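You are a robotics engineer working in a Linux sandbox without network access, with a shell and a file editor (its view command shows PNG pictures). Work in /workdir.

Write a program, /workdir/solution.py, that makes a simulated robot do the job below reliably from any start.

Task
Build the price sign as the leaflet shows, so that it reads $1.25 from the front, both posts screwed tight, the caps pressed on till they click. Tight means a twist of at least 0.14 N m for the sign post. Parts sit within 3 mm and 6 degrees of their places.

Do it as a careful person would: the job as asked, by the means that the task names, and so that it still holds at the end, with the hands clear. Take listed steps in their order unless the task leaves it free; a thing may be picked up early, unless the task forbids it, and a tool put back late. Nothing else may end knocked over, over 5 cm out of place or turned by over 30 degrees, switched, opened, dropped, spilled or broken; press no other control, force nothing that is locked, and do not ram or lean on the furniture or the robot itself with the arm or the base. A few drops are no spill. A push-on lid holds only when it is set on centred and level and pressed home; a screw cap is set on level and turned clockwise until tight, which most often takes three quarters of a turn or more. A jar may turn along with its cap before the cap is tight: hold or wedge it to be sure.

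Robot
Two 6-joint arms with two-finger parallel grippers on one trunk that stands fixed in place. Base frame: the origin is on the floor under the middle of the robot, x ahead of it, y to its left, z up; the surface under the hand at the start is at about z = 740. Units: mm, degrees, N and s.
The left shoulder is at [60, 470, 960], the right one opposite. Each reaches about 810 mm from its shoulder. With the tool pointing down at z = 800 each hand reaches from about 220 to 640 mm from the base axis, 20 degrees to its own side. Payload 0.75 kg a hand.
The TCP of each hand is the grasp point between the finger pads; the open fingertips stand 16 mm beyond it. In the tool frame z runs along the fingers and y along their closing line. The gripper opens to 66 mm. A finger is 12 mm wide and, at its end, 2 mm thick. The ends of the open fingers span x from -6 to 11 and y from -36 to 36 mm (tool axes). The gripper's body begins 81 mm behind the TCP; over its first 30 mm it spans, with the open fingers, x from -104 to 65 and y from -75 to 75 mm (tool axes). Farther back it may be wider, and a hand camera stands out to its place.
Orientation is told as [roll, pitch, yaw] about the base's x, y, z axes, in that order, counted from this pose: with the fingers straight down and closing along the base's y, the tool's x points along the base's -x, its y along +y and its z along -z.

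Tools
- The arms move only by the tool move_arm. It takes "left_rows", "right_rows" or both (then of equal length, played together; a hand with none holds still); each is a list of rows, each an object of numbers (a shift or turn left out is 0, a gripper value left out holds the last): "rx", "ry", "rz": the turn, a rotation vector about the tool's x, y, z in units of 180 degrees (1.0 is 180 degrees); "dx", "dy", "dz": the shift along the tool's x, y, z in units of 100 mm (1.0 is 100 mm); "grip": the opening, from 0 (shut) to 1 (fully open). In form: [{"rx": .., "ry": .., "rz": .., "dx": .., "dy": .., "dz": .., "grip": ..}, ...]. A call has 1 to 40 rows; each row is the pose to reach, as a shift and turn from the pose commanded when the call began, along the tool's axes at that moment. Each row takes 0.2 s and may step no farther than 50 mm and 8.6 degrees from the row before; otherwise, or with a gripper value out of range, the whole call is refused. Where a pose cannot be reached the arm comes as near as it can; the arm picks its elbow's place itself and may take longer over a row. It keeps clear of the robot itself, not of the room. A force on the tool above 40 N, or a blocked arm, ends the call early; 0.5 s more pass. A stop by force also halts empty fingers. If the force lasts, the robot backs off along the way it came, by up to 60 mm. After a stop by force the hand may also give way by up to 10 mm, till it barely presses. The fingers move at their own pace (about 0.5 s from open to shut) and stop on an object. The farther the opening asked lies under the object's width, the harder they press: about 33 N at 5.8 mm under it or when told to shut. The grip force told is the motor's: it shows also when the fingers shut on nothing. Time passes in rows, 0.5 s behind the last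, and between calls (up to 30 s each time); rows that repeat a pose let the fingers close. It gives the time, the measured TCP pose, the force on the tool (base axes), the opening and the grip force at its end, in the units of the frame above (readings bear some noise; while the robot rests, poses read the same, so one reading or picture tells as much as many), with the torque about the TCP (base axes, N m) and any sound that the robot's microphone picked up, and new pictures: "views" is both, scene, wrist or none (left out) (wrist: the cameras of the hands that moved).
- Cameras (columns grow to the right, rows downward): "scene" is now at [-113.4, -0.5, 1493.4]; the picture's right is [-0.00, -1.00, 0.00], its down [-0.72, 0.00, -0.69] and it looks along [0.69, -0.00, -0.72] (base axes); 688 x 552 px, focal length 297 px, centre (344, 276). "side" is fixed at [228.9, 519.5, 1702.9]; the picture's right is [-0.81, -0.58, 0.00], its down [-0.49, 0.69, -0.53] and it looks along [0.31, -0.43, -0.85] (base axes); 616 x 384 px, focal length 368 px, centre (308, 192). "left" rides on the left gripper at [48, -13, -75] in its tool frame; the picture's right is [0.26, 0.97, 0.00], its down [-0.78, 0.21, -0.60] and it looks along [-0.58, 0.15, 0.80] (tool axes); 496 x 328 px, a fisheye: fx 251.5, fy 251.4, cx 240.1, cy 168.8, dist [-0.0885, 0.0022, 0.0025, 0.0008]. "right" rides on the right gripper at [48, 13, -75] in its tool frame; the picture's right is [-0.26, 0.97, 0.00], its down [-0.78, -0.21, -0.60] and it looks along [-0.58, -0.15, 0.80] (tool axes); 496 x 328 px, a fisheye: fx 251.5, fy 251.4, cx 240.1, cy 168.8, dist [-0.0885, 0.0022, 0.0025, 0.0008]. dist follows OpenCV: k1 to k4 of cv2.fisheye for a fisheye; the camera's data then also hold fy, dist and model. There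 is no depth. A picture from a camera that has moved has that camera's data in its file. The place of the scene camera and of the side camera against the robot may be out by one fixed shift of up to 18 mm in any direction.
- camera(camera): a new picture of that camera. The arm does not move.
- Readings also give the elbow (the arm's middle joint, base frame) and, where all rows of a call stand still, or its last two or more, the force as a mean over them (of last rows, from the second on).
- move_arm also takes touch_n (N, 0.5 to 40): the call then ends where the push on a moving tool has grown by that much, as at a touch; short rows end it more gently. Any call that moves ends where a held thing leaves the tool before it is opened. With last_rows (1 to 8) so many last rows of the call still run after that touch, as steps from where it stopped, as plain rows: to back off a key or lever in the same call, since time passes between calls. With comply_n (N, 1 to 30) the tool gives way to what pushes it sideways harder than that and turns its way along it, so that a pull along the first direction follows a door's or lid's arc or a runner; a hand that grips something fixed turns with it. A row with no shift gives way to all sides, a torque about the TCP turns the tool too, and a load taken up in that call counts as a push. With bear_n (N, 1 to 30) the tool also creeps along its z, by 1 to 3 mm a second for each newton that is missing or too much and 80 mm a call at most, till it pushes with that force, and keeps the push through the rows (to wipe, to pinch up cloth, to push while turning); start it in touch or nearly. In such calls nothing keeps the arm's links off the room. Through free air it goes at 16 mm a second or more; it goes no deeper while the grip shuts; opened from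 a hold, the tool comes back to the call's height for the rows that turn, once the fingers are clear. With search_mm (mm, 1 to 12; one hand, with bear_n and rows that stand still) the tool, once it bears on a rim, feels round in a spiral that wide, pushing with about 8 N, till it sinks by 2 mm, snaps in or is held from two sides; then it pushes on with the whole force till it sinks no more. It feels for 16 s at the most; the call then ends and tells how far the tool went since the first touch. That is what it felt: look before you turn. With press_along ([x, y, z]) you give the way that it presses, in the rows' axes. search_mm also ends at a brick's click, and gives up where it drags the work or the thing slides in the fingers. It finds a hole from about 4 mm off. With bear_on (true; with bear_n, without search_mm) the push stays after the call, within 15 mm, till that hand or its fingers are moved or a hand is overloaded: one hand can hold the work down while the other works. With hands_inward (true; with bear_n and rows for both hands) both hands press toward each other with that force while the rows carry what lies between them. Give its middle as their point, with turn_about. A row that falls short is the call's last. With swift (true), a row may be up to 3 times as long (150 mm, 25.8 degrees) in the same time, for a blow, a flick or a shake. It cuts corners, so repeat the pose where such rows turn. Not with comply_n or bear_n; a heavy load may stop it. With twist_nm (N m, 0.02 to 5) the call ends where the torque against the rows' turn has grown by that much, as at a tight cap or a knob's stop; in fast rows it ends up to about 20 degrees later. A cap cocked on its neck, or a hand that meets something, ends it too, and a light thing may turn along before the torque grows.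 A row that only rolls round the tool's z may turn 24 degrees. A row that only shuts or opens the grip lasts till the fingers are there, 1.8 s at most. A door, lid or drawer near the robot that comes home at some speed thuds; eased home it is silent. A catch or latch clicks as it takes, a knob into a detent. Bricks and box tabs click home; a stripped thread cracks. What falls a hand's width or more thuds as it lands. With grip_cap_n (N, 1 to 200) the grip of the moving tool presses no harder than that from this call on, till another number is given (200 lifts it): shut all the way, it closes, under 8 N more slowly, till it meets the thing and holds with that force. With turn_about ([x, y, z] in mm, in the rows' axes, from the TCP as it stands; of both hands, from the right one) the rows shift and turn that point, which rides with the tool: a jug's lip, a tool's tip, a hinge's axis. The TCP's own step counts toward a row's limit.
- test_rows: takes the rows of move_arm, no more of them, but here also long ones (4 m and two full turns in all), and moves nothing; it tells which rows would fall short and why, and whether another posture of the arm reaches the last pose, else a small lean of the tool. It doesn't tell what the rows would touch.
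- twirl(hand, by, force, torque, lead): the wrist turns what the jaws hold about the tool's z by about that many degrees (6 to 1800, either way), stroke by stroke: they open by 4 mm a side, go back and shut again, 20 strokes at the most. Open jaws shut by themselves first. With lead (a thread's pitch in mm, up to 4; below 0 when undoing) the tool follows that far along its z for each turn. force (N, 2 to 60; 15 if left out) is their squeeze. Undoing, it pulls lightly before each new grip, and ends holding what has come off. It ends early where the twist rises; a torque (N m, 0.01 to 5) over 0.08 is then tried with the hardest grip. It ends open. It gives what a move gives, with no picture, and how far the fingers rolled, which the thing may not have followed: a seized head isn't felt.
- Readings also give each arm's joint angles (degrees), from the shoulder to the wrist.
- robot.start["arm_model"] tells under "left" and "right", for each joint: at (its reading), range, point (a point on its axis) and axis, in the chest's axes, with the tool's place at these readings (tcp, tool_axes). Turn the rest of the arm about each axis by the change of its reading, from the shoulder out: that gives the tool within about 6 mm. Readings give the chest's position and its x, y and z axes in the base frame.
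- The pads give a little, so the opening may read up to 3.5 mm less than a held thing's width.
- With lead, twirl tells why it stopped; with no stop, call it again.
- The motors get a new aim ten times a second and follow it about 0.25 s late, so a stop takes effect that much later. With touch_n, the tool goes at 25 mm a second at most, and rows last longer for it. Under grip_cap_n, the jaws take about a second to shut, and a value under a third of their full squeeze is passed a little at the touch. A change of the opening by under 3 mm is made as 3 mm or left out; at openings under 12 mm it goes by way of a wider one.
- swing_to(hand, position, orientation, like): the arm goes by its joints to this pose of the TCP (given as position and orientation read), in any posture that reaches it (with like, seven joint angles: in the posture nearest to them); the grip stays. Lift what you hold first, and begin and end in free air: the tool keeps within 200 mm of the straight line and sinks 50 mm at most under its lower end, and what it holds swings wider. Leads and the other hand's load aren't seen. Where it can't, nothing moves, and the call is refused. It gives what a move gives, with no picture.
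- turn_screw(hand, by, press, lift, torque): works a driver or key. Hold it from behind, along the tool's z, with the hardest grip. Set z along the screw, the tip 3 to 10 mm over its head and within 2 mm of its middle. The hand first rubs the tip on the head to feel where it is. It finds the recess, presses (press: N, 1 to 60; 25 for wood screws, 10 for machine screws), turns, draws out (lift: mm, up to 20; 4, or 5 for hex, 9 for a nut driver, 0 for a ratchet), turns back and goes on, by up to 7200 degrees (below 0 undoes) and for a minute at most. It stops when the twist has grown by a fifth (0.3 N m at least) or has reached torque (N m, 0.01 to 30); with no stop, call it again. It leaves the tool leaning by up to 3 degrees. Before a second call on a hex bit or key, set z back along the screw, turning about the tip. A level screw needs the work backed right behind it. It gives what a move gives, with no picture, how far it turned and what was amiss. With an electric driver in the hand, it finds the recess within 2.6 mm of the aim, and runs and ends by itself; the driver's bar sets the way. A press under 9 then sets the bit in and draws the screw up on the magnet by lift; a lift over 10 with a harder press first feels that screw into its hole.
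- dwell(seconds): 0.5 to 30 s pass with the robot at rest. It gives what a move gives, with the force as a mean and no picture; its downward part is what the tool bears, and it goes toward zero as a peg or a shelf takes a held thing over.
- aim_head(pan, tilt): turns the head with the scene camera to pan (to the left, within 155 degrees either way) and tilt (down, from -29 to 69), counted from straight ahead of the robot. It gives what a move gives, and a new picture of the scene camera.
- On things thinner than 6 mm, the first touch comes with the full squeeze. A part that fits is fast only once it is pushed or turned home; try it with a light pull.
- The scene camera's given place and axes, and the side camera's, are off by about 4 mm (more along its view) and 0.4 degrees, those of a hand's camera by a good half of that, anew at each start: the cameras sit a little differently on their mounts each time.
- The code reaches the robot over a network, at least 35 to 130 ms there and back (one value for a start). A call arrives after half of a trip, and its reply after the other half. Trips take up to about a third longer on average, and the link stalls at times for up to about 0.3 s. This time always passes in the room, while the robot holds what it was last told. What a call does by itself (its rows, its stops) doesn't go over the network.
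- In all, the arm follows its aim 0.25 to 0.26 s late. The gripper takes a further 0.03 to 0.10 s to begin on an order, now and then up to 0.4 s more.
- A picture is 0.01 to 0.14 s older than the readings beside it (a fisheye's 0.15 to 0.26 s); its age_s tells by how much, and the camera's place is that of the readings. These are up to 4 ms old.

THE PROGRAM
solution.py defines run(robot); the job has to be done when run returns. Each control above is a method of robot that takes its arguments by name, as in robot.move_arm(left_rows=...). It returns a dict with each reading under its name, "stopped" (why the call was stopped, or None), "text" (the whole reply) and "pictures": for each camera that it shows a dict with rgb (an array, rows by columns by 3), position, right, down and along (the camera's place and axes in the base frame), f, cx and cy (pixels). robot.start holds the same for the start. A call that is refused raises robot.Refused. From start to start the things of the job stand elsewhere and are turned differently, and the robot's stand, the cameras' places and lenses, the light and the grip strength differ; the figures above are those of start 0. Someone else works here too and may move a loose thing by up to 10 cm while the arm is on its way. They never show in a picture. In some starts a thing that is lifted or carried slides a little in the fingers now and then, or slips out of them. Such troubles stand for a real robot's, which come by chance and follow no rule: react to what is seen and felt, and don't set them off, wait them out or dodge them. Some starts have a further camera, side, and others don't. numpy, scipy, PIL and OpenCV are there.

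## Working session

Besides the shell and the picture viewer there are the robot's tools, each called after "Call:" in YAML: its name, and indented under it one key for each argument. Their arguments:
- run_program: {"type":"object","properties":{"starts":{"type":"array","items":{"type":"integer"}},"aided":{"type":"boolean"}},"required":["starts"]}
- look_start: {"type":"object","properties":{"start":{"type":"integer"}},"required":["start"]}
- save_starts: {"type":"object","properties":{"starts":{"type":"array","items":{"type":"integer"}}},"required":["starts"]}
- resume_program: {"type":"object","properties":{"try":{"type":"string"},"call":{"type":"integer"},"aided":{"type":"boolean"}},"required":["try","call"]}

Start 0 reads:
clock: 0.0
left_position: [362.3, 207.9, 1017.8]
left_orientation: [0.6, 0.6, -0.1]
left_contact_force: [0.2, 0.2, -0.1]
left_torque: [0.01, -0.03, 0.0]
left_grip_width: 66.1
left_grasp_force: 0.1
left_joint angles: [40.9, 8.8, 0.0, 86.9, 0.0, 85.2, 40.8]
left_elbow: [138.9, 401.1, 1246.9]
right_position: [362.7, -669.2, 1035.6]
right_orientation: [0.9, 1.3, -0.1]
right_contact_force: [0.5, -1.5, 0.5]
right_torque: [0.04, 0.02, -0.03]
right_grip_width: 66.1
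right_grasp_force: 0.0
right_joint angles: [-33.3, 1.8, 0.0, 92.6, 0.0, 87.3, -33.2]
right_elbow: [118.0, -507.9, 1258.0]
chest position: [0.2, -0.0, 960.2]
chest axes: [[1.0, 0.0, 0.0], [0.0, 1.0, 0.0], [0.0, 0.0, 1.0]]
head pan, tilt: [-0.3, 46.3]
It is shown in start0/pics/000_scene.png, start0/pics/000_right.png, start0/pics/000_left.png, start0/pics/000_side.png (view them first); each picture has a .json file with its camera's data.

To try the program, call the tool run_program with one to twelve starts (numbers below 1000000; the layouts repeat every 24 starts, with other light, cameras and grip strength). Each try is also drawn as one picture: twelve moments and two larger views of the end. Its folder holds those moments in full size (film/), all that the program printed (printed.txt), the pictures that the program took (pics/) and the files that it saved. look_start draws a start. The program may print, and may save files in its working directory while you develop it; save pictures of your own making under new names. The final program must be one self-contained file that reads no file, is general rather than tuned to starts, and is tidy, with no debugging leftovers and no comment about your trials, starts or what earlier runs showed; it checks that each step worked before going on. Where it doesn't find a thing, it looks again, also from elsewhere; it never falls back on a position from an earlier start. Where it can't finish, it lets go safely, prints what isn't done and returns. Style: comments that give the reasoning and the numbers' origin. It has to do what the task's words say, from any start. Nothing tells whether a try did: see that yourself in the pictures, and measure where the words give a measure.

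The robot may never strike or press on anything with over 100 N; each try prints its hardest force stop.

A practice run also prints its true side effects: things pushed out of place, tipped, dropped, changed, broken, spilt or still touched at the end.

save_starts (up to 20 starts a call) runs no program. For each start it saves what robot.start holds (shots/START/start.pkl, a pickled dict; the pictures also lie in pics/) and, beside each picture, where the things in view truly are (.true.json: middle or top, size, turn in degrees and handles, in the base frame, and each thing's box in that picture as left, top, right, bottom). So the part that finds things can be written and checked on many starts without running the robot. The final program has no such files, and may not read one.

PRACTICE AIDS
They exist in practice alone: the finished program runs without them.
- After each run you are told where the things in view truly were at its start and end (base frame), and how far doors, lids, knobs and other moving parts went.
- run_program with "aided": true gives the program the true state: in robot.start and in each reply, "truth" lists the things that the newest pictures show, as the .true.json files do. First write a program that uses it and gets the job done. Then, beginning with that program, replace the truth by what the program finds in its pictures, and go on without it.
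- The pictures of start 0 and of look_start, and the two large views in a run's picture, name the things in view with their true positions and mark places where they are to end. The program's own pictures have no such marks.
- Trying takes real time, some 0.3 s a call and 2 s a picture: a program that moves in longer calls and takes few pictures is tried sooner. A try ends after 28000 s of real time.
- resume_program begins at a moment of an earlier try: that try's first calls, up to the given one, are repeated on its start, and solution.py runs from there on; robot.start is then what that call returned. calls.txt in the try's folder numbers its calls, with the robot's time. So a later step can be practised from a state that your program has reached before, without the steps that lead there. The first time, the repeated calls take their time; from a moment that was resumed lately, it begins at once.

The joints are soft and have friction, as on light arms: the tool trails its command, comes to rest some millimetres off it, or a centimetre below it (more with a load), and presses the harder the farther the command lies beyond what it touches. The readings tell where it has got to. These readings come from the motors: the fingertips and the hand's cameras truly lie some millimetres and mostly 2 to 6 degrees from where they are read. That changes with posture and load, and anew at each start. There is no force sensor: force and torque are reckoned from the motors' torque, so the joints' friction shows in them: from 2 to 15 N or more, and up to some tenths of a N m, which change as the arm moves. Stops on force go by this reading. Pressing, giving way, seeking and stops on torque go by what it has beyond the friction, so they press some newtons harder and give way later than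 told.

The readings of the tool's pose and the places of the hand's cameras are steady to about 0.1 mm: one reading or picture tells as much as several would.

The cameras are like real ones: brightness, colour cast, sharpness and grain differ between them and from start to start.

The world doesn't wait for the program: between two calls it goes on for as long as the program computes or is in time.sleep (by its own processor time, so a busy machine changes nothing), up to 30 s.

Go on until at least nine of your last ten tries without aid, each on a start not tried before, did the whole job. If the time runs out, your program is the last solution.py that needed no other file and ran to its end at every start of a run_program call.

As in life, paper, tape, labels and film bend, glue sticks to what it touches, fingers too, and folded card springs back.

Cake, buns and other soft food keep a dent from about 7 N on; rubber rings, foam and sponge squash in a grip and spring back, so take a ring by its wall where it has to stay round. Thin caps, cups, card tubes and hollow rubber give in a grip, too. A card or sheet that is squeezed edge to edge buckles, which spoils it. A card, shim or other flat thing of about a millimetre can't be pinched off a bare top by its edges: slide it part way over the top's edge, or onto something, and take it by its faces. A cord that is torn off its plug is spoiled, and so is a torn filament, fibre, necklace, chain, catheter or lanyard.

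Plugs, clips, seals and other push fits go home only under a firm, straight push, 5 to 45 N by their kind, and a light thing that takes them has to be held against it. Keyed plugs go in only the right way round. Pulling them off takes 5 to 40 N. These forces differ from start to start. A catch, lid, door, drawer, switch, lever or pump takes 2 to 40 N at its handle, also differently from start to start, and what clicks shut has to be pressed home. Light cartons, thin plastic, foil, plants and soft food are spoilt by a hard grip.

```bash
cd /workdir; ls -laR . | head -50; cat start0/pics/*.json; nproc; free -g; python3 -c "import cv2, scipy, numpy; print(cv2.__version__, scipy.__version__, numpy.__version__)"; pip list 2>/dev/null
```

```text
.:
total 16
drwxr-xr-x  4 agent agent 4096 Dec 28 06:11 .
drwxr-xr-x 22 root  root  4096 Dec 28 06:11 ..
drwxr-xr-x  2 agent agent 4096 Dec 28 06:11 pics
drwxr-xr-x  3 agent agent 4096 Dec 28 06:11 start0

./pics:
total 8
drwxr-xr-x 2 agent agent 4096 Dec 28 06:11 .
drwxr-xr-x 4 agent agent 4096 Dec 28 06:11 ..

./start0:
total 12
drwxr-xr-x 3 agent agent 4096 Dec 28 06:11 .
drwxr-xr-x 4 agent agent 4096 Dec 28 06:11 ..
drwxr-xr-x 2 agent agent 4096 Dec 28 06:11 pics

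./start0/pics:
total 1332
drwxr-xr-x 2 agent agent   4096 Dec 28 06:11 .
drwxr-xr-x 3 agent agent   4096 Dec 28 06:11 ..
-rw-r--r-- 1 agent agent    271 Jan  1  1970 000_left.json
-rw-r--r-- 1 agent agent 225756 Jan  1  1970 000_left.png
-rw-r--r-- 1 agent agent    273 Jan  1  1970 000_right.json
-rw-r--r-- 1 agent agent 196078 Jan  1  1970 000_right.png
-rw-r--r-- 1 agent agent    194 Jan  1  1970 000_scene.json
-rw-r--r-- 1 agent agent 559794 Jan  1  1970 000_scene.png
-rw-r--r-- 1 agent agent    197 Jan  1  1970 000_side.json
-rw-r--r-- 1 agent agent 352096 Jan  1  1970 000_side.png
{"position": [315.6, 193.7, 1093.2], "right": [-0.2542, 0.9671, 0.0125], "down": [0.7822, 0.1979, 0.5908], "along": [0.5688, 0.1599, -0.8068], "f": 251.5, "cx": 240.1, "cy": 168.8, "fy": 251.4, "dist": [-0.0885, 0.0022, 0.0025, 0.0008], "model": "fisheye", "age_s": 0.19}{"position": [316.0, -657.9, 1111.0], "right": [0.2587, 0.9659, 0.0084], "down": [0.7885, -0.2161, 0.5759], "along": [0.5581, -0.1424, -0.8174], "f": 251.5, "cx": 240.1, "cy": 168.8, "fy": 251.4, "dist": [-0.0885, 0.0022, 0.0025, 0.0008], "model": "fisheye", "age_s": 0.22}{"position": [-113.4, -0.5, 1493.4], "right": [-0.0048, -1.0, 0.0], "down": [-0.7228, 0.0035, -0.6911], "along": [0.6911, -0.0033, -0.7228], "f": 297.0, "cx": 344.0, "cy": 276.0, "age_s": 0.053}{"position": [228.9, 519.5, 1702.9], "right": [-0.8149, -0.5796, 0.0], "down": [-0.4927, 0.6928, -0.5266], "along": [0.3052, -0.4292, -0.8501], "f": 368.0, "cx": 308.0, "cy": 192.0, "age_s": 0.027}2
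               total        used        free      shared  buff/cache   available
Mem:               3           0           3           0           0           3
Swap:              0           0           0
4.12.0 1.16.1 2.3.5
```

View /workdir/start0/pics/000_scene.png

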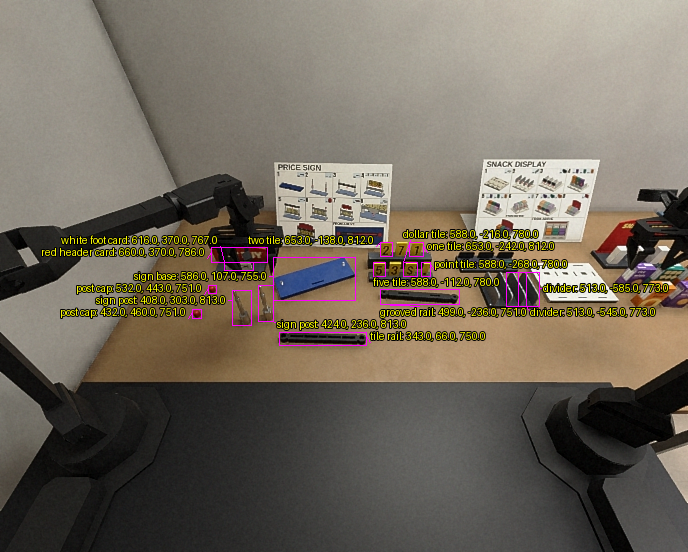

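View /workdir/start0/pics/000_right.png

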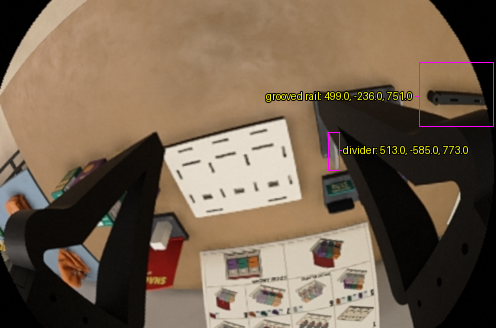

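View /workdir/start0/pics/000_left.png

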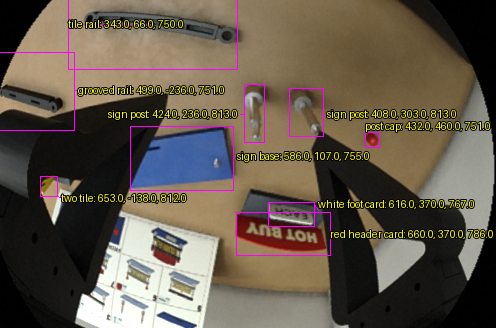

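View /workdir/start0/pics/000_side.png

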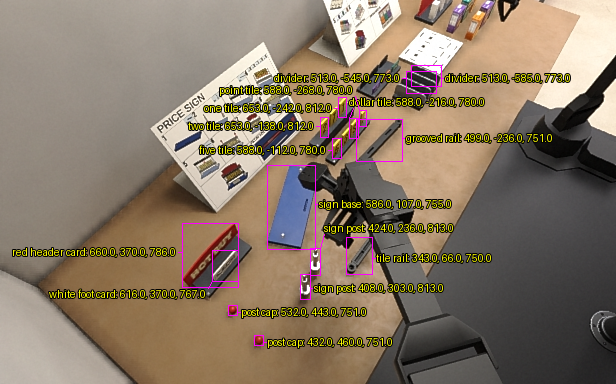

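Call:
save_starts:
  starts: [0,1,2,3,4,5,6,7,8,9,10,11]

```text
shots/0: start.pkl, pics/000_scene.true.json, pics/000_right.true.json, pics/000_left.true.json, pics/000_side.true.json
shots/1: start.pkl, pics/000_scene.true.json, pics/000_right.true.json, pics/000_left.true.json, pics/000_side.true.json
shots/2: start.pkl, pics/000_scene.true.json, pics/000_right.true.json, pics/000_left.true.json, pics/000_side.true.json
shots/3: start.pkl, pics/000_scene.true.json, pics/000_right.true.json, pics/000_left.true.json, pics/000_side.true.json
shots/4: start.pkl, pics/000_scene.true.json, pics/000_right.true.json, pics/000_left.true.json, pics/000_side.true.json
shots/5: start.pkl, pics/000_scene.true.json, pics/000_right.true.json, pics/000_left.true.json, pics/000_side.true.json
shots/6: start.pkl, pics/000_scene.true.json, pics/000_right.true.json, pics/000_left.true.json, pics/000_side.true.json
shots/7: start.pkl, pics/000_scene.true.json, pics/000_right.true.json, pics/000_left.true.json, pics/000_side.true.json
shots/8: start.pkl, pics/000_scene.true.json, pics/000_right.true.json, pics/000_left.true.json, pics/000_side.true.json
shots/9: start.pkl, pics/000_scene.true.json, pics/000_right.true.json, pics/000_left.true.json, pics/000_side.true.json
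shots/10: start.pkl, pics/000_scene.true.json, pics/000_right.true.json, pics/000_left.true.json, pics/000_side.true.json
shots/11: start.pkl, pics/000_scene.true.json, pics/000_right.true.json, pics/000_left.true.json, pics/000_side.true.json
```

Call:
save_starts:
  starts: [12,13,14,15,16,17,18,19,20,21,22,23]

```text
shots/12: start.pkl, pics/000_scene.true.json, pics/000_right.true.json, pics/000_left.true.json, pics/000_side.true.json
shots/13: start.pkl, pics/000_scene.true.json, pics/000_right.true.json, pics/000_left.true.json, pics/000_side.true.json
shots/14: start.pkl, pics/000_scene.true.json, pics/000_right.true.json, pics/000_left.true.json, pics/000_side.true.json
shots/15: start.pkl, pics/000_scene.true.json, pics/000_right.true.json, pics/000_left.true.json, pics/000_side.true.json
shots/16: start.pkl, pics/000_scene.true.json, pics/000_right.true.json, pics/000_left.true.json, pics/000_side.true.json
shots/17: start.pkl, pics/000_scene.true.json, pics/000_right.true.json, pics/000_left.true.json, pics/000_side.true.json
shots/18: start.pkl, pics/000_scene.true.json, pics/000_right.true.json, pics/000_left.true.json, pics/000_side.true.json
shots/19: start.pkl, pics/000_scene.true.json, pics/000_right.true.json, pics/000_left.true.json, pics/000_side.true.json
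shots/20: start.pkl, pics/000_scene.true.json, pics/000_right.true.json, pics/000_left.true.json, pics/000_side.true.json
shots/21: start.pkl, pics/000_scene.true.json, pics/000_right.true.json, pics/000_left.true.json, pics/000_side.true.json
shots/22: start.pkl, pics/000_scene.true.json, pics/000_right.true.json, pics/000_left.true.json, pics/000_side.true.json
shots/23: start.pkl, pics/000_scene.true.json, pics/000_right.true.json, pics/000_left.true.json, pics/000_side.true.json
```

```bash
cd /workdir; ls -R shots/0; cat shots/0/pics/000_scene.true.json; python3 -c "
import pickle
d=pickle.load(open('shots/0/start.pkl','rb'))
for k,v in d.items():
    if k=='pictures':
        for c,p in v.items(): print(c,{a:(b if a!='rgb' else b.shape) for a,b in p.items()})
    else: print(k,v)
"
```

```text
shots/0:
pics
start.pkl

shots/0/pics:
000_left.json
000_left.png
000_left.true.json
000_right.json
000_right.png
000_right.true.json
000_scene.json
000_scene.png
000_scene.true.json
000_side.json
000_side.png
000_side.true.json
{"time_s": 0.0, "things": [{"name": "sign base", "centre": [586.0, 107.0, 755.0], "size": [264.0, 95.0, 30.0], "yaw": -66.0, "tilt": 0, "foot_top_z": [740.0, 770.0], "box": [273, 257, 355, 300]}, {"name": "tile rail", "centre": [343.0, 66.0, 750.0], "size": [248.0, 24.0, 20.0], "yaw": 88.0, "tilt": 0, "foot_top_z": [740.0, 760.0], "box": [279, 332, 366, 345]}, {"name": "five tile", "centre": [588.0, -112.0, 780.0], "size": [36.0, 6.0, 72.0], "yaw": -90.0, "tilt": 0, "foot_top_z": [744.0, 816.0], "box": [373, 262, 385, 276]}, {"name": "dollar tile", "centre": [588.0, -216.0, 780.0], "size": [36.0, 6.0, 72.0], "yaw": -90.0, "tilt": 0, "foot_top_z": [744.0, 816.0], "box": [403, 262, 417, 276]}, {"name": "point tile", "centre": [588.0, -268.0, 780.0], "size":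 [20.0, 6.0, 72.0], "yaw": -90.0, "tilt": 0, "foot_top_z": [744.0, 816.0], "box": [421, 262, 430, 276]}, {"name": "two tile", "centre": [653.0, -138.0, 812.0], "size": [36.0, 6.0, 72.0], "yaw": -90.0, "tilt": 0, "foot_top_z": [776.0, 848.0], "box": [380, 242, 392, 256]}, {"name": "one tile", "centre": [653.0, -242.0, 812.0], "size": [36.0, 6.0, 72.0], "yaw": -90.0, "tilt": 0, "foot_top_z": [776.0, 848.0], "box": [409, 242, 423, 256]}, {"name": "grooved rail", "centre": [499.0, -236.0, 751.0], "size": [248.0, 24.0, 22.0], "yaw": -95.0, "tilt": 0, "foot_top_z": [740.0, 762.0], "box": [380, 289, 459, 304]}, {"name": "red header card", "centre": [660.0, 370.0, 786.0], "size": [190.0, 4.0, 81.0], "yaw": -90.0, "tilt": 0, "foot_top_z": [745.0, 826.0], "box": [211, 247, 267, 262]}, {"name": "white foot card", "centre": [616.0, 370.0, 767.0], "size": [90.0, 4.0, 45.0], "yaw": -90.0, "tilt": 0, "foot_top_z": [745.0, 790.0], "box": [224, 262, 253, 270]}, {"name": "sign post", "centre": [408.0, 303.0, 813.0], "size": [26.0, 26.0, 146.0], "yaw": 87.0, "tilt": 0, "foot_top_z": [740.0, 886.0], "box": [232, 290, 251, 325]}, {"name": "sign post", "centre": [424.0, 236.0, 813.0], "size": [26.0, 26.0, 146.0], "yaw": 82.0, "tilt": 0, "foot_top_z": [740.0, 886.0], "box": [258, 285, 273, 321]}, {"name": "post cap", "centre": [432.0, 460.0, 751.0], "size": [20.0, 20.0, 22.0], "yaw": 56.0, "tilt": 0, "foot_top_z": [740.0, 762.0], "box": [192, 309, 201, 318]}, {"name": "post cap", "centre": [532.0, 443.0, 751.0], "size": [20.0, 20.0, 22.0], "yaw": -45.0, "tilt": 0, "foot_top_z": [740.0, 762.0], "box": [208, 285, 216, 293]}, {"name": "divider", "centre": [513.0, -585.0, 773.0], "size": [112.0, 4.0, 58.0], "yaw": 0.0, "tilt": 0, "foot_top_z": [744.0, 802.0], "box": [518, 272, 539, 306]}, {"name":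 "divider", "centre": [513.0, -545.0, 773.0], "size": [112.0, 4.0, 58.0], "yaw": 0.0, "tilt": 0, "foot_top_z": [744.0, 802.0], "box": [506, 272, 526, 306]}]}stopped None
text clock: 0.0
left_position: [362.3, 207.9, 1017.8]
left_orientation: [0.6, 0.6, -0.1]
left_contact_force: [0.2, 0.2, -0.1]
left_torque: [0.01, -0.03, 0.0]
left_grip_width: 66.1
left_grasp_force: 0.1
left_joint angles: [40.9, 8.8, 0.0, 86.9, 0.0, 85.2, 40.8]
left_elbow: [138.9, 401.1, 1246.9]
right_position: [362.7, -669.2, 1035.6]
right_orientation: [0.9, 1.3, -0.1]
right_contact_force: [0.5, -1.5, 0.5]
right_torque: [0.04, 0.02, -0.03]
right_grip_width: 66.1
right_grasp_force: 0.0
right_joint angles: [-33.3, 1.8, 0.0, 92.6, 0.0, 87.3, -33.2]
right_elbow: [118.0, -507.9, 1258.0]
chest position: [0.2, -0.0, 960.2]
chest axes: [[1.0, 0.0, 0.0], [0.0, 1.0, 0.0], [0.0, 0.0, 1.0]]
head pan, tilt: [-0.3, 46.3]
clock 0.0
left_position [362.3, 207.9, 1017.8]
left_orientation [0.6, 0.6, -0.1]
left_contact_force [0.2, 0.2, -0.1]
left_torque [0.01, -0.03, 0.0]
left_grip_width 66.1
left_grasp_force 0.1
left_joint angles [40.9, 8.8, 0.0, 86.9, 0.0, 85.2, 40.8]
left_elbow [138.9, 401.1, 1246.9]
right_position [362.7, -669.2, 1035.6]
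right_orientation [0.9, 1.3, -0.1]
right_contact_force [0.5, -1.5, 0.5]
right_torque [0.04, 0.02, -0.03]
right_grip_width 66.1
right_grasp_force 0.0
right_joint angles [-33.3, 1.8, 0.0, 92.6, 0.0, 87.3, -33.2]
right_elbow [118.0, -507.9, 1258.0]
chest position [0.2, -0.0, 960.2]
chest axes [[1.0, 0.0, 0.0], [0.0, 1.0, 0.0], [0.0, 0.0, 1.0]]
head pan, tilt [-0.3, 46.3]
scene {'position': array([-1.1340e+02, -5.0000e-01,  1.4934e+03]), 'right': array([-0.0048, -1.    ,  0.    ]), 'down': array([-0.7228,  0.0035, -0.6911]), 'along': array([ 0.6911, -0.0033, -0.7228]), 'f': 297.0, 'cx': 344.0, 'cy': 276.0, 'age_s': 0.053, 'rgb': (552, 688, 3)}
right {'position': array([ 316. , -657.9, 1111. ]), 'right': array([0.2587, 0.9659, 0.0084]), 'down': array([ 0.7885, -0.2161,  0.5759]), 'along': array([ 0.5581, -0.1424, -0.8174]), 'f': 251.5, 'cx': 240.1, 'cy': 168.8, 'fy': 251.4, 'dist': array([-0.0885,  0.0022,  0.0025,  0.0008]), 'model': 'fisheye', 'age_s': 0.22, 'rgb': (328, 496, 3)}
left {'position': array([ 315.6,  193.7, 1093.2]), 'right': array([-0.2542,  0.9671,  0.0125]), 'down': array([0.7822, 0.1979, 0.5908]), 'along': array([ 0.5688,  0.1599, -0.8068]), 'f': 251.5, 'cx': 240.1, 'cy': 168.8, 'fy': 251.4, 'dist': array([-0.0885,  0.0022,  0.0025,  0.0008]), 'model': 'fisheye', 'age_s': 0.19, 'rgb': (328, 496, 3)}
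side {'position': array([ 228.9,  519.5, 1702.9]), 'right': array([-0.8149, -0.5796,  0.    ]), 'down': array([-0.4927,  0.6928, -0.5266]), 'along': array([ 0.3052, -0.4292, -0.8501]), 'f': 368.0, 'cx': 308.0, 'cy': 192.0, 'age_s': 0.027, 'rgb': (384, 616, 3)}
arm_model {'left': {'at': [40.94, 8.78, 0.0, 86.93, 0.0, 85.19, 40.77], 'range': [[-175.0, 175.0], [-104.0, 70.0], [0.0, 0.0], [2.0, 178.0], [-175.0, 175.0], [-105.0, 126.0], [-175.0, 175.0]], 'point': [[60.0, 470.0, -48.1], [60.0, 470.0, 0.0], [60.0, 470.0, 0.0], [139.1, 401.4, 287.4], [289.4, 271.0, 267.5], [364.6, 205.8, 257.6], [363.3, 206.9, 152.8]], 'axis': [[0.0, 0.0, -1.0], [0.6552, 0.7554, 0.0], [0.0, 0.0, 0.0], [0.6552, 0.7554, 0.0], [-0.7517, 0.652, 0.0994], [0.6552, 0.7554, 0.0], [0.0118, -0.0102, 0.9999]], 'slides': [False, False, False, False, False, False, False], 'tcp': [362.3, 207.9, 57.8], 'tool_axes': [[-0.9999, 0.0022, 0.011], [0.0023, 0.9999, 0.0102], [-0.011, 0.0102, -0.9999]]}, 'right': {'at': [-33.33, 1.8, 0.0, 92.55, -0.03, 87.26, -33.22], 'range': [[-175.0, 175.0], [-104.0, 70.0], [0.0, 0.0], [2.0, 178.0], [-175.0, 175.0], [-105.0, 126.0], [-175.0, 175.0]], 'point': [[60.0, -470.0, -48.0], [60.0, -470.0, 0.0], [60.0, -470.0, 0.0], [117.6, -507.9, 298.0], [284.2, -617.5, 282.8], [367.5, -672.2, 275.2], [365.0, -670.7, 170.5]], 'axis': [[0.0, 0.0, 1.0], [0.5495, 0.8355, 0.0], [0.0, 0.0, 0.0], [0.5495, 0.8355, 0.0], [0.8331, -0.5479, -0.0759], [0.5494, 0.8355, -0.0006], [-0.0238, 0.0149, -0.9996]], 'slides': [False, False, False, False, False, False, False], 'tcp': [362.8, -669.3, 75.6], 'tool_axes': [[-0.9997, 0.0026, 0.0231], [0.0029, 0.9999, 0.0149], [-0.023, 0.0149, -0.9996]]}}
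```

```bash
cd /workdir; python3 -c "
import json,glob,pickle
for s in range(24):
    T={}
    d=pickle.load(open(f'shots/{s}/start.pkl','rb'))
    print('---',s,list(d['pictures']), d['left_position'],d['right_position'],d['chest position'],d['head pan, tilt'], d['pictures']['scene']['position'], d['pictures']['scene']['f'], d['pictures']['left']['f'], d['pictures']['scene']['rgb'].shape)
    for f in glob.glob(f'shots/{s}/pics/*.true.json'):
        for t in json.load(open(f))['things']:
            T[(t['name'],tuple(t['centre']))]=t
    print('; '.join(f\"{k[0]} {int(k[1][0])},{int(k[1][1])},{int(k[1][2])} y{int(T[k]['yaw'])}\" for k in sorted(T) if k[0]!='divider'))
"
```

```text
--- 0 ['scene', 'right', 'left', 'side'] [362.3, 207.9, 1017.8] [362.7, -669.2, 1035.6] [0.2, -0.0, 960.2] [-0.3, 46.3] [-1.1340e+02 -5.0000e-01  1.4934e+03] 297.0 251.5 (552, 688, 3)
dollar tile 588,-216,780 y-90; five tile 588,-112,780 y-90; grooved rail 499,-236,751 y-95; one tile 653,-242,812 y-90; point tile 588,-268,780 y-90; post cap 432,460,751 y56; post cap 532,443,751 y-45; red header card 660,370,786 y-90; sign base 586,107,755 y-66; sign post 408,303,813 y87; sign post 424,236,813 y82; tile rail 343,66,750 y88; two tile 653,-138,812 y-90; white foot card 616,370,767 y-90
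--- 1 ['scene', 'right', 'left', 'side'] [356.5, 217.6, 1058.3] [342.5, -698.2, 1050.1] [0.0, 0.1, 959.8] [1.9, 50.4] [-118.1    3.  1486.8] 338.6 251.5 (552, 688, 3)
dollar tile 588,-266,780 y-90; five tile 588,-162,780 y-90; grooved rail 432,-286,751 y-101; one tile 653,-292,812 y-90; point tile 588,-318,780 y-90; post cap 406,364,751 y60; post cap 468,394,751 y18; red header card 660,320,786 y-90; sign base 616,59,755 y-105; sign post 374,307,813 y69; sign post 493,161,813 y108; tile rail 317,-144,750 y94; two tile 653,-188,812 y-90; white foot card 616,320,767 y-90
--- 2 ['scene', 'right', 'left', 'side'] [330.1, 126.1, 1043.4] [335.8, -706.3, 1063.2] [0.2, 0.2, 959.7] [-6.3, 42.8] [-110.4  -10.7 1499.1] 291.2 251.5 (552, 688, 3)
dollar tile 588,-266,780 y-90; five tile 588,-162,780 y-90; grooved rail 320,-207,751 y-64; one tile 653,-292,812 y-90; point tile 588,-318,780 y-90; post cap 499,412,751 y70; post cap 509,312,751 y-102; red header card 660,320,786 y-90; sign base 494,33,755 y108; sign post 379,220,813 y115; sign post 520,215,813 y78; tile rail 512,-294,750 y79; two tile 653,-188,812 y-90; white foot card 616,320,767 y-90
--- 3 ['scene', 'right', 'left', 'side'] [358.2, 213.7, 1005.0] [420.0, -762.4, 985.4] [0.1, -0.0, 959.9] [-5.3, 59.6] [-130.5   -7.1 1473.5] 273.3 251.5 (552, 688, 3)
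dollar tile 588,-266,780 y-90; five tile 588,-162,780 y-90; grooved rail 435,-165,751 y-88; one tile 653,-292,812 y-90; point tile 588,-318,780 y-90; post cap 466,349,751 y-140; post cap 542,495,751 y93; red header card 660,320,786 y-90; sign base 571,64,755 y73; sign post 577,350,813 y68; sign post 580,288,813 y58; slotted shelf base 565,-810,748 y-90; tile rail 338,-89,750 y103; two tile 653,-188,812 y-90; white foot card 616,320,767 y-90
--- 4 ['scene', 'right', 'left', 'side'] [356.2, 217.6, 1034.1] [343.9, -695.3, 1032.9] [-0.1, -0.2, 959.9] [-4.2, 43.9] [-111.3   -7.1 1497.2] 353.7 251.5 (552, 688, 3)
dollar tile 588,-266,780 y-90; five tile 588,-162,780 y-90; grooved rail 367,-316,751 y-122; one tile 653,-292,812 y-90; point tile 588,-318,780 y-90; post cap 519,351,751 y98; post cap 526,291,751 y115; red header card 660,320,786 y-90; sign base 579,113,755 y-13; sign post 468,251,813 y111; sign post 521,245,813 y110; tile rail 381,118,750 y97; two tile 653,-188,812 y-90; white foot card 616,320,767 y-90
--- 5 ['scene', 'right', 'left', 'side'] [368.1, 197.8, 990.9] [352.5, -681.2, 973.0] [0.1, 0.1, 959.8] [1.8, 49.4] [-116.9    2.8 1488.4] 352.7 251.5 (552, 688, 3)
dollar tile 588,-266,780 y-90; five tile 588,-162,780 y-90; grooved rail 355,-162,751 y-58; one tile 653,-292,812 y-90; point tile 588,-318,780 y-90; post cap 449,377,751 y-173; post cap 558,440,751 y121; red header card 660,320,786 y-90; sign base 355,120,755 y75; sign post 382,321,813 y122; sign post 508,223,813 y93; tile rail 473,-227,750 y-96; two tile 653,-188,812 y-90; white foot card 616,320,767 y-90
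--- 6 ['scene', 'right', 'left', 'side'] [348.4, 230.7, 1011.5] [378.1, -642.5, 996.6] [0.0, -0.0, 960.1] [19.0, 56.5] [-130.2   26.4 1477.8] 289.2 251.5 (552, 688, 3)
dollar tile 588,-166,780 y-90; five tile 588,-62,780 y-90; grooved rail 636,137,751 y-88; one tile 653,-192,812 y-90; point tile 588,-218,780 y-90; post cap 360,371,751 y77; post cap 482,539,751 y49; red header card 660,420,786 y-90; sign base 402,177,755 y-27; sign post 460,410,813 y124; sign post 558,341,813 y103; tile rail 375,-10,750 y-9; two tile 653,-88,812 y-90; white foot card 616,420,767 y-90
--- 7 ['scene', 'right', 'left', 'side'] [361.9, 208.0, 1045.6] [347.6, -689.3, 988.4] [-0.1, 0.2, 960.0] [0.1, 43.1] [-1.1020e+02  1.0000e-01  1.4986e+03] 351.9 251.5 (552, 688, 3)
dollar tile 588,-266,780 y-90; five tile 588,-162,780 y-90; grooved rail 352,-173,751 y110; one tile 653,-292,812 y-90; point tile 588,-318,780 y-90; post cap 530,462,751 y153; post cap 552,401,751 y-69; red header card 660,320,786 y-90; sign base 482,86,755 y41; sign post 491,286,813 y61; sign post 555,256,813 y82; tile rail 495,-221,750 y-73; two tile 653,-188,812 y-90; white foot card 616,320,767 y-90
--- 8 ['scene', 'right', 'left', 'side'] [327.3, 130.3, 998.5] [325.3, -135.2, 1037.9] [0.1, -0.0, 960.0] [14.3, 50.0] [-120.4   22.2 1487.3] 258.8 251.5 (552, 688, 3)
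dollar tile 588,-266,780 y-90; five tile 588,-162,780 y-90; grooved rail 456,-73,751 y0; one tile 653,-292,812 y-90; point tile 588,-318,780 y-90; post cap 374,243,751 y81; post cap 450,463,751 y124; red header card 660,320,786 y-90; seven tile 653,-240,812 y-90; sign base 476,70,755 y166; sign post 503,254,813 y79; sign post 567,294,813 y112; three tile 588,-214,780 y-90; tile rail 377,-228,750 y-104; two tile 653,-188,812 y-90; white foot card 616,320,767 y-90
--- 9 ['scene', 'right', 'left', 'side'] [445.0, 266.3, 985.3] [333.8, -706.1, 991.1] [-0.1, 0.1, 960.2] [8.6, 57.0] [-127.4   12.1 1477.1] 311.5 251.5 (552, 688, 3)
dollar tile 588,-266,780 y-90; five tile 588,-162,780 y-90; grooved rail 417,-326,751 y7; one tile 653,-292,812 y-90; point tile 588,-318,780 y-90; post cap 437,474,751 y-50; post cap 561,298,751 y54; red header card 660,320,786 y-90; sign base 355,28,755 y-82; sign post 487,324,813 y91; sign post 586,112,813 y80; tile rail 507,61,750 y101; two tile 653,-188,812 y-90; white foot card 616,320,767 y-90
--- 10 ['scene', 'right', 'left', 'side'] [446.5, 331.5, 991.9] [364.7, -663.9, 964.8] [0.1, -0.1, 959.9] [11.2, 53.7] [-123.9   16.5 1481.7] 347.4 251.5 (552, 688, 3)
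dollar tile 588,-216,780 y-90; five tile 588,-112,780 y-90; grooved rail 512,-204,751 y-92; one tile 653,-242,812 y-90; point tile 588,-268,780 y-90; post cap 443,469,751 y173; post cap 471,385,751 y94; red header card 660,370,786 y-90; sign base 427,147,755 y3; sign post 350,290,813 y97; sign post 427,318,813 y126; tile rail 381,-97,750 y134; two tile 653,-138,812 y-90; white foot card 616,370,767 y-90
--- 11 ['scene', 'right', 'left', 'side'] [354.8, 220.8, 1042.7] [284.9, -45.3, 1077.2] [-0.1, -0.2, 960.1] [11.7, 43.5] [-112.6   19.5 1498. ] 266.1 251.5 (552, 688, 3)
dollar tile 588,-216,780 y-90; five tile 588,-112,780 y-90; grooved rail 410,-189,751 y91; one tile 653,-242,812 y-90; point tile 588,-268,780 y-90; post cap 462,454,751 y118; post cap 496,535,751 y-140; red header card 660,370,786 y-90; sign base 467,108,755 y177; sign post 413,275,813 y104; sign post 545,226,813 y118; three tile 588,-164,780 y-90; tile rail 603,-18,750 y11; two tile 653,-138,812 y-90; white foot card 616,370,767 y-90
--- 12 ['scene', 'right', 'left', 'side'] [358.7, 212.9, 1048.1] [345.8, -693.1, 1023.0] [-0.0, 0.0, 960.0] [-1.8, 42.9] [-110.    -3.1 1498.9] 303.6 251.5 (552, 688, 3)
dollar tile 588,-266,780 y-90; five tile 588,-162,780 y-90; grooved rail 534,-259,751 y-86; one tile 653,-292,812 y-90; point tile 588,-318,780 y-90; post cap 379,376,751 y83; post cap 463,457,751 y114; red header card 660,320,786 y-90; sign base 457,70,755 y177; sign post 394,259,813 y57; sign post 559,235,813 y89; tile rail 419,-272,750 y-64; two tile 653,-188,812 y-90; white foot card 616,320,767 y-90
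--- 13 ['scene', 'right', 'left', 'side'] [315.4, 159.6, 1044.1] [420.3, -763.8, 1000.7] [0.1, -0.1, 959.9] [-6.9, 44.0] [-111.8  -11.6 1497.1] 341.8 251.5 (552, 688, 3)
dollar tile 588,-266,780 y-90; five tile 588,-162,780 y-90; grooved rail 472,-224,751 y-94; one tile 653,-292,812 y-90; point tile 588,-318,780 y-90; post cap 360,302,751 y114; post cap 583,342,751 y124; red header card 660,320,786 y-90; sign base 410,70,755 y80; sign post 396,251,813 y71; sign post 552,290,813 y85; tile rail 385,-264,750 y73; two tile 653,-188,812 y-90; white foot card 616,320,767 y-90
--- 14 ['scene', 'right', 'left', 'side'] [336.5, 247.4, 1046.1] [357.0, -677.2, 1009.7] [0.2, 0.1, 959.9] [8.9, 43.0] [-111.2   15.1 1498.8] 256.9 251.5 (552, 688, 3)
dollar tile 588,-216,780 y-90; five tile 588,-112,780 y-90; grooved rail 410,-192,751 y66; one tile 653,-242,812 y-90; point tile 588,-268,780 y-90; post cap 388,463,751 y-23; post cap 402,379,751 y94; red header card 660,370,786 y-90; sign base 511,88,755 y-9; sign post 394,253,813 y88; sign post 463,279,813 y101; tile rail 284,-102,750 y95; two tile 653,-138,812 y-90; white foot card 616,370,767 y-90
--- 15 ['scene', 'right', 'left', 'side'] [315.8, 159.0, 1030.0] [338.7, -97.7, 1035.2] [-0.0, -0.1, 960.0] [13.5, 46.4] [-116.2   21.8 1493.2] 336.4 251.5 (552, 688, 3)
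dollar tile 588,-266,780 y-90; five tile 588,-162,780 y-90; grooved rail 537,-186,751 y-94; one tile 653,-292,812 y-90; point tile 588,-318,780 y-90; post cap 361,520,751 y138; post cap 516,420,751 y-140; red header card 660,320,786 y-90; seven tile 653,-240,812 y-90; sign base 480,81,755 y142; sign post 425,255,813 y88; sign post 494,252,813 y91; three tile 588,-214,780 y-90; tile rail 360,-224,750 y-29; two tile 653,-188,812 y-90; white foot card 616,320,767 y-90
--- 16 ['scene', 'right', 'left', 'side'] [309.4, 171.5, 1082.2] [280.2, -69.8, 1077.0] [0.0, -0.1, 959.9] [9.6, 50.9] [-119.9   14.7 1486. ] 261.7 251.5 (552, 688, 3)
dollar tile 588,-266,780 y-90; five tile 588,-162,780 y-90; grooved rail 515,-337,751 y110; one tile 653,-292,812 y-90; point tile 588,-318,780 y-90; post cap 504,472,751 y71; post cap 580,426,751 y-134; red header card 660,320,786 y-90; sign base 398,155,755 y176; sign post 422,246,813 y125; sign post 480,342,813 y86; tile rail 448,-61,750 y73; two tile 653,-188,812 y-90; white foot card 616,320,767 y-90
--- 17 ['scene', 'right', 'left', 'side'] [386.1, 156.1, 973.8] [323.1, -142.1, 1064.0] [0.0, 0.1, 959.9] [0.4, 46.9] [-1.1410e+02  7.0000e-01  1.4923e+03] 319.9 251.5 (552, 688, 3)
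dollar tile 588,-266,780 y-90; five tile 588,-162,780 y-90; grooved rail 383,-227,751 y-57; one tile 653,-292,812 y-90; point tile 588,-318,780 y-90; post cap 416,313,751 y-178; post cap 505,379,751 y-143; red header card 660,320,786 y-90; seven tile 653,-240,812 y-90; sign base 465,43,755 y-77; sign post 538,225,813 y111; sign post 544,294,813 y121; three tile 588,-214,780 y-90; tile rail 525,-290,750 y-79; two tile 653,-188,812 y-90; white foot card 616,320,767 y-90
--- 18 ['scene', 'right', 'left', 'side'] [310.5, 168.7, 1051.9] [420.0, -762.4, 984.8] [-0.1, 0.2, 960.1] [2.5, 44.3] [-111.5    4.2 1496.6] 327.0 251.5 (552, 688, 3)
dollar tile 588,-266,780 y-90; five tile 588,-162,780 y-90; grooved rail 346,-134,751 y-106; one tile 653,-292,812 y-90; point tile 588,-318,780 y-90; post cap 394,483,751 y-130; post cap 451,353,751 y106; red header card 660,320,786 y-90; sign base 592,65,755 y113; sign post 404,183,813 y123; sign post 417,272,813 y119; slotted shelf base 565,-810,748 y-90; tile rail 485,-279,750 y-76; two tile 653,-188,812 y-90; white foot card 616,320,767 y-90
--- 19 ['scene', 'right', 'left', 'side'] [370.4, 192.2, 992.9] [344.2, -693.1, 985.3] [-0.1, -0.0, 960.0] [3.7, 53.5] [-122.     5.5 1482.1] 341.6 251.5 (552, 688, 3)
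dollar tile 588,-266,780 y-90; five tile 588,-162,780 y-90; grooved rail 409,-171,751 y-91; one tile 653,-292,812 y-90; point tile 588,-318,780 y-90; post cap 575,319,751 y66; post cap 600,495,751 y10; red header card 660,320,786 y-90; sign base 423,99,755 y164; sign post 380,313,813 y114; sign post 389,253,813 y80; tile rail 585,-61,750 y-8; two tile 653,-188,812 y-90; white foot card 616,320,767 y-90
--- 20 ['scene', 'right', 'left', 'side'] [264.3, 117.9, 1072.4] [341.0, -697.1, 972.0] [0.2, 0.1, 960.1] [1.4, 59.9] [-130.7    1.8 1473. ] 310.9 251.5 (552, 688, 3)
dollar tile 588,-266,780 y-90; five tile 588,-162,780 y-90; grooved rail 504,-179,751 y-82; one tile 653,-292,812 y-90; point tile 588,-318,780 y-90; post cap 427,284,751 y107; post cap 496,302,751 y127; red header card 660,320,786 y-90; sign base 407,86,755 y29; sign post 409,233,813 y74; sign post 511,228,813 y103; tile rail 357,-244,750 y53; two tile 653,-188,812 y-90; white foot card 616,320,767 y-90
--- 21 ['scene', 'right', 'left', 'side'] [308.4, 173.0, 1069.3] [339.4, -94.9, 1021.8] [-0.1, 0.0, 960.0] [4.0, 49.3] [-117.     6.2 1488.4] 337.9 251.5 (552, 688, 3)
dollar tile 588,-266,780 y-90; five tile 588,-162,780 y-90; grooved rail 534,-256,751 y-94; one tile 653,-292,812 y-90; point tile 588,-318,780 y-90; post cap 336,231,751 y86; post cap 392,514,751 y115; red header card 660,320,786 y-90; seven tile 653,-240,812 y-90; sign base 460,68,755 y-128; sign post 444,263,813 y87; sign post 511,345,813 y72; three tile 588,-214,780 y-90; tile rail 466,-277,750 y-94; two tile 653,-188,812 y-90; white foot card 616,320,767 y-90
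--- 22 ['scene', 'right', 'left', 'side'] [393.2, 206.4, 1011.4] [419.0, -764.2, 1003.6] [0.1, -0.0, 959.9] [5.2, 40.9] [-108.5    9.  1502.3] 296.0 251.5 (552, 688, 3)
dollar tile 588,-266,780 y-90; five tile 588,-162,780 y-90; grooved rail 484,-284,751 y99; one tile 653,-292,812 y-90; point tile 588,-318,780 y-90; post cap 455,431,751 y56; post cap 571,373,751 y104; red header card 660,320,786 y-90; sign base 467,43,755 y18; sign post 406,259,813 y97; sign post 583,227,813 y51; tile rail 369,-224,750 y98; two tile 653,-188,812 y-90; white foot card 616,320,767 y-90
--- 23 ['scene', 'right', 'left', 'side'] [451.3, 298.3, 988.8] [347.1, -61.2, 1015.0] [-0.1, 0.1, 960.1] [13.4, 50.1] [-120.2   20.8 1487.3] 275.2 251.5 (552, 688, 3)
dollar tile 588,-216,780 y-90; five tile 588,-112,780 y-90; grooved rail 539,-145,751 y85; one tile 653,-242,812 y-90; point tile 588,-268,780 y-90; post cap 449,452,751 y33; post cap 577,503,751 y-69; red header card 660,370,786 y-90; seven tile 653,-190,812 y-90; sign base 379,70,755 y-51; sign post 353,301,813 y59; sign post 483,288,813 y113; three tile 588,-164,780 y-90; tile rail 684,-351,750 y7; two tile 653,-138,812 y-90; white foot card 616,370,767 y-90
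```

```bash
cd /workdir; mkdir -p v; python3 -c "
import cv2,numpy as np
ims=[cv2.imread(f'shots/{s}/pics/000_scene.png') for s in range(12)]
print([i.shape for i in ims])
ims=[cv2.resize(i,(688,552))[100:420] for i in ims]
cv2.imwrite('v/a.png',np.vstack([np.hstack(ims[i*3:i*3+3]) for i in range(4)]))
im=cv2.imread('shots/0/pics/000_scene.png')[150:360,180:480]
cv2.imwrite('v/b.png',cv2.resize(im,None,fx=5,fy=5,interpolation=cv2.INTER_CUBIC))
"
```

```text
[(552, 688, 3), (552, 688, 3), (552, 688, 3), (552, 688, 3), (552, 688, 3), (552, 688, 3), (552, 688, 3), (552, 688, 3), (552, 688, 3), (552, 688, 3), (552, 688, 3), (552, 688, 3)]
```

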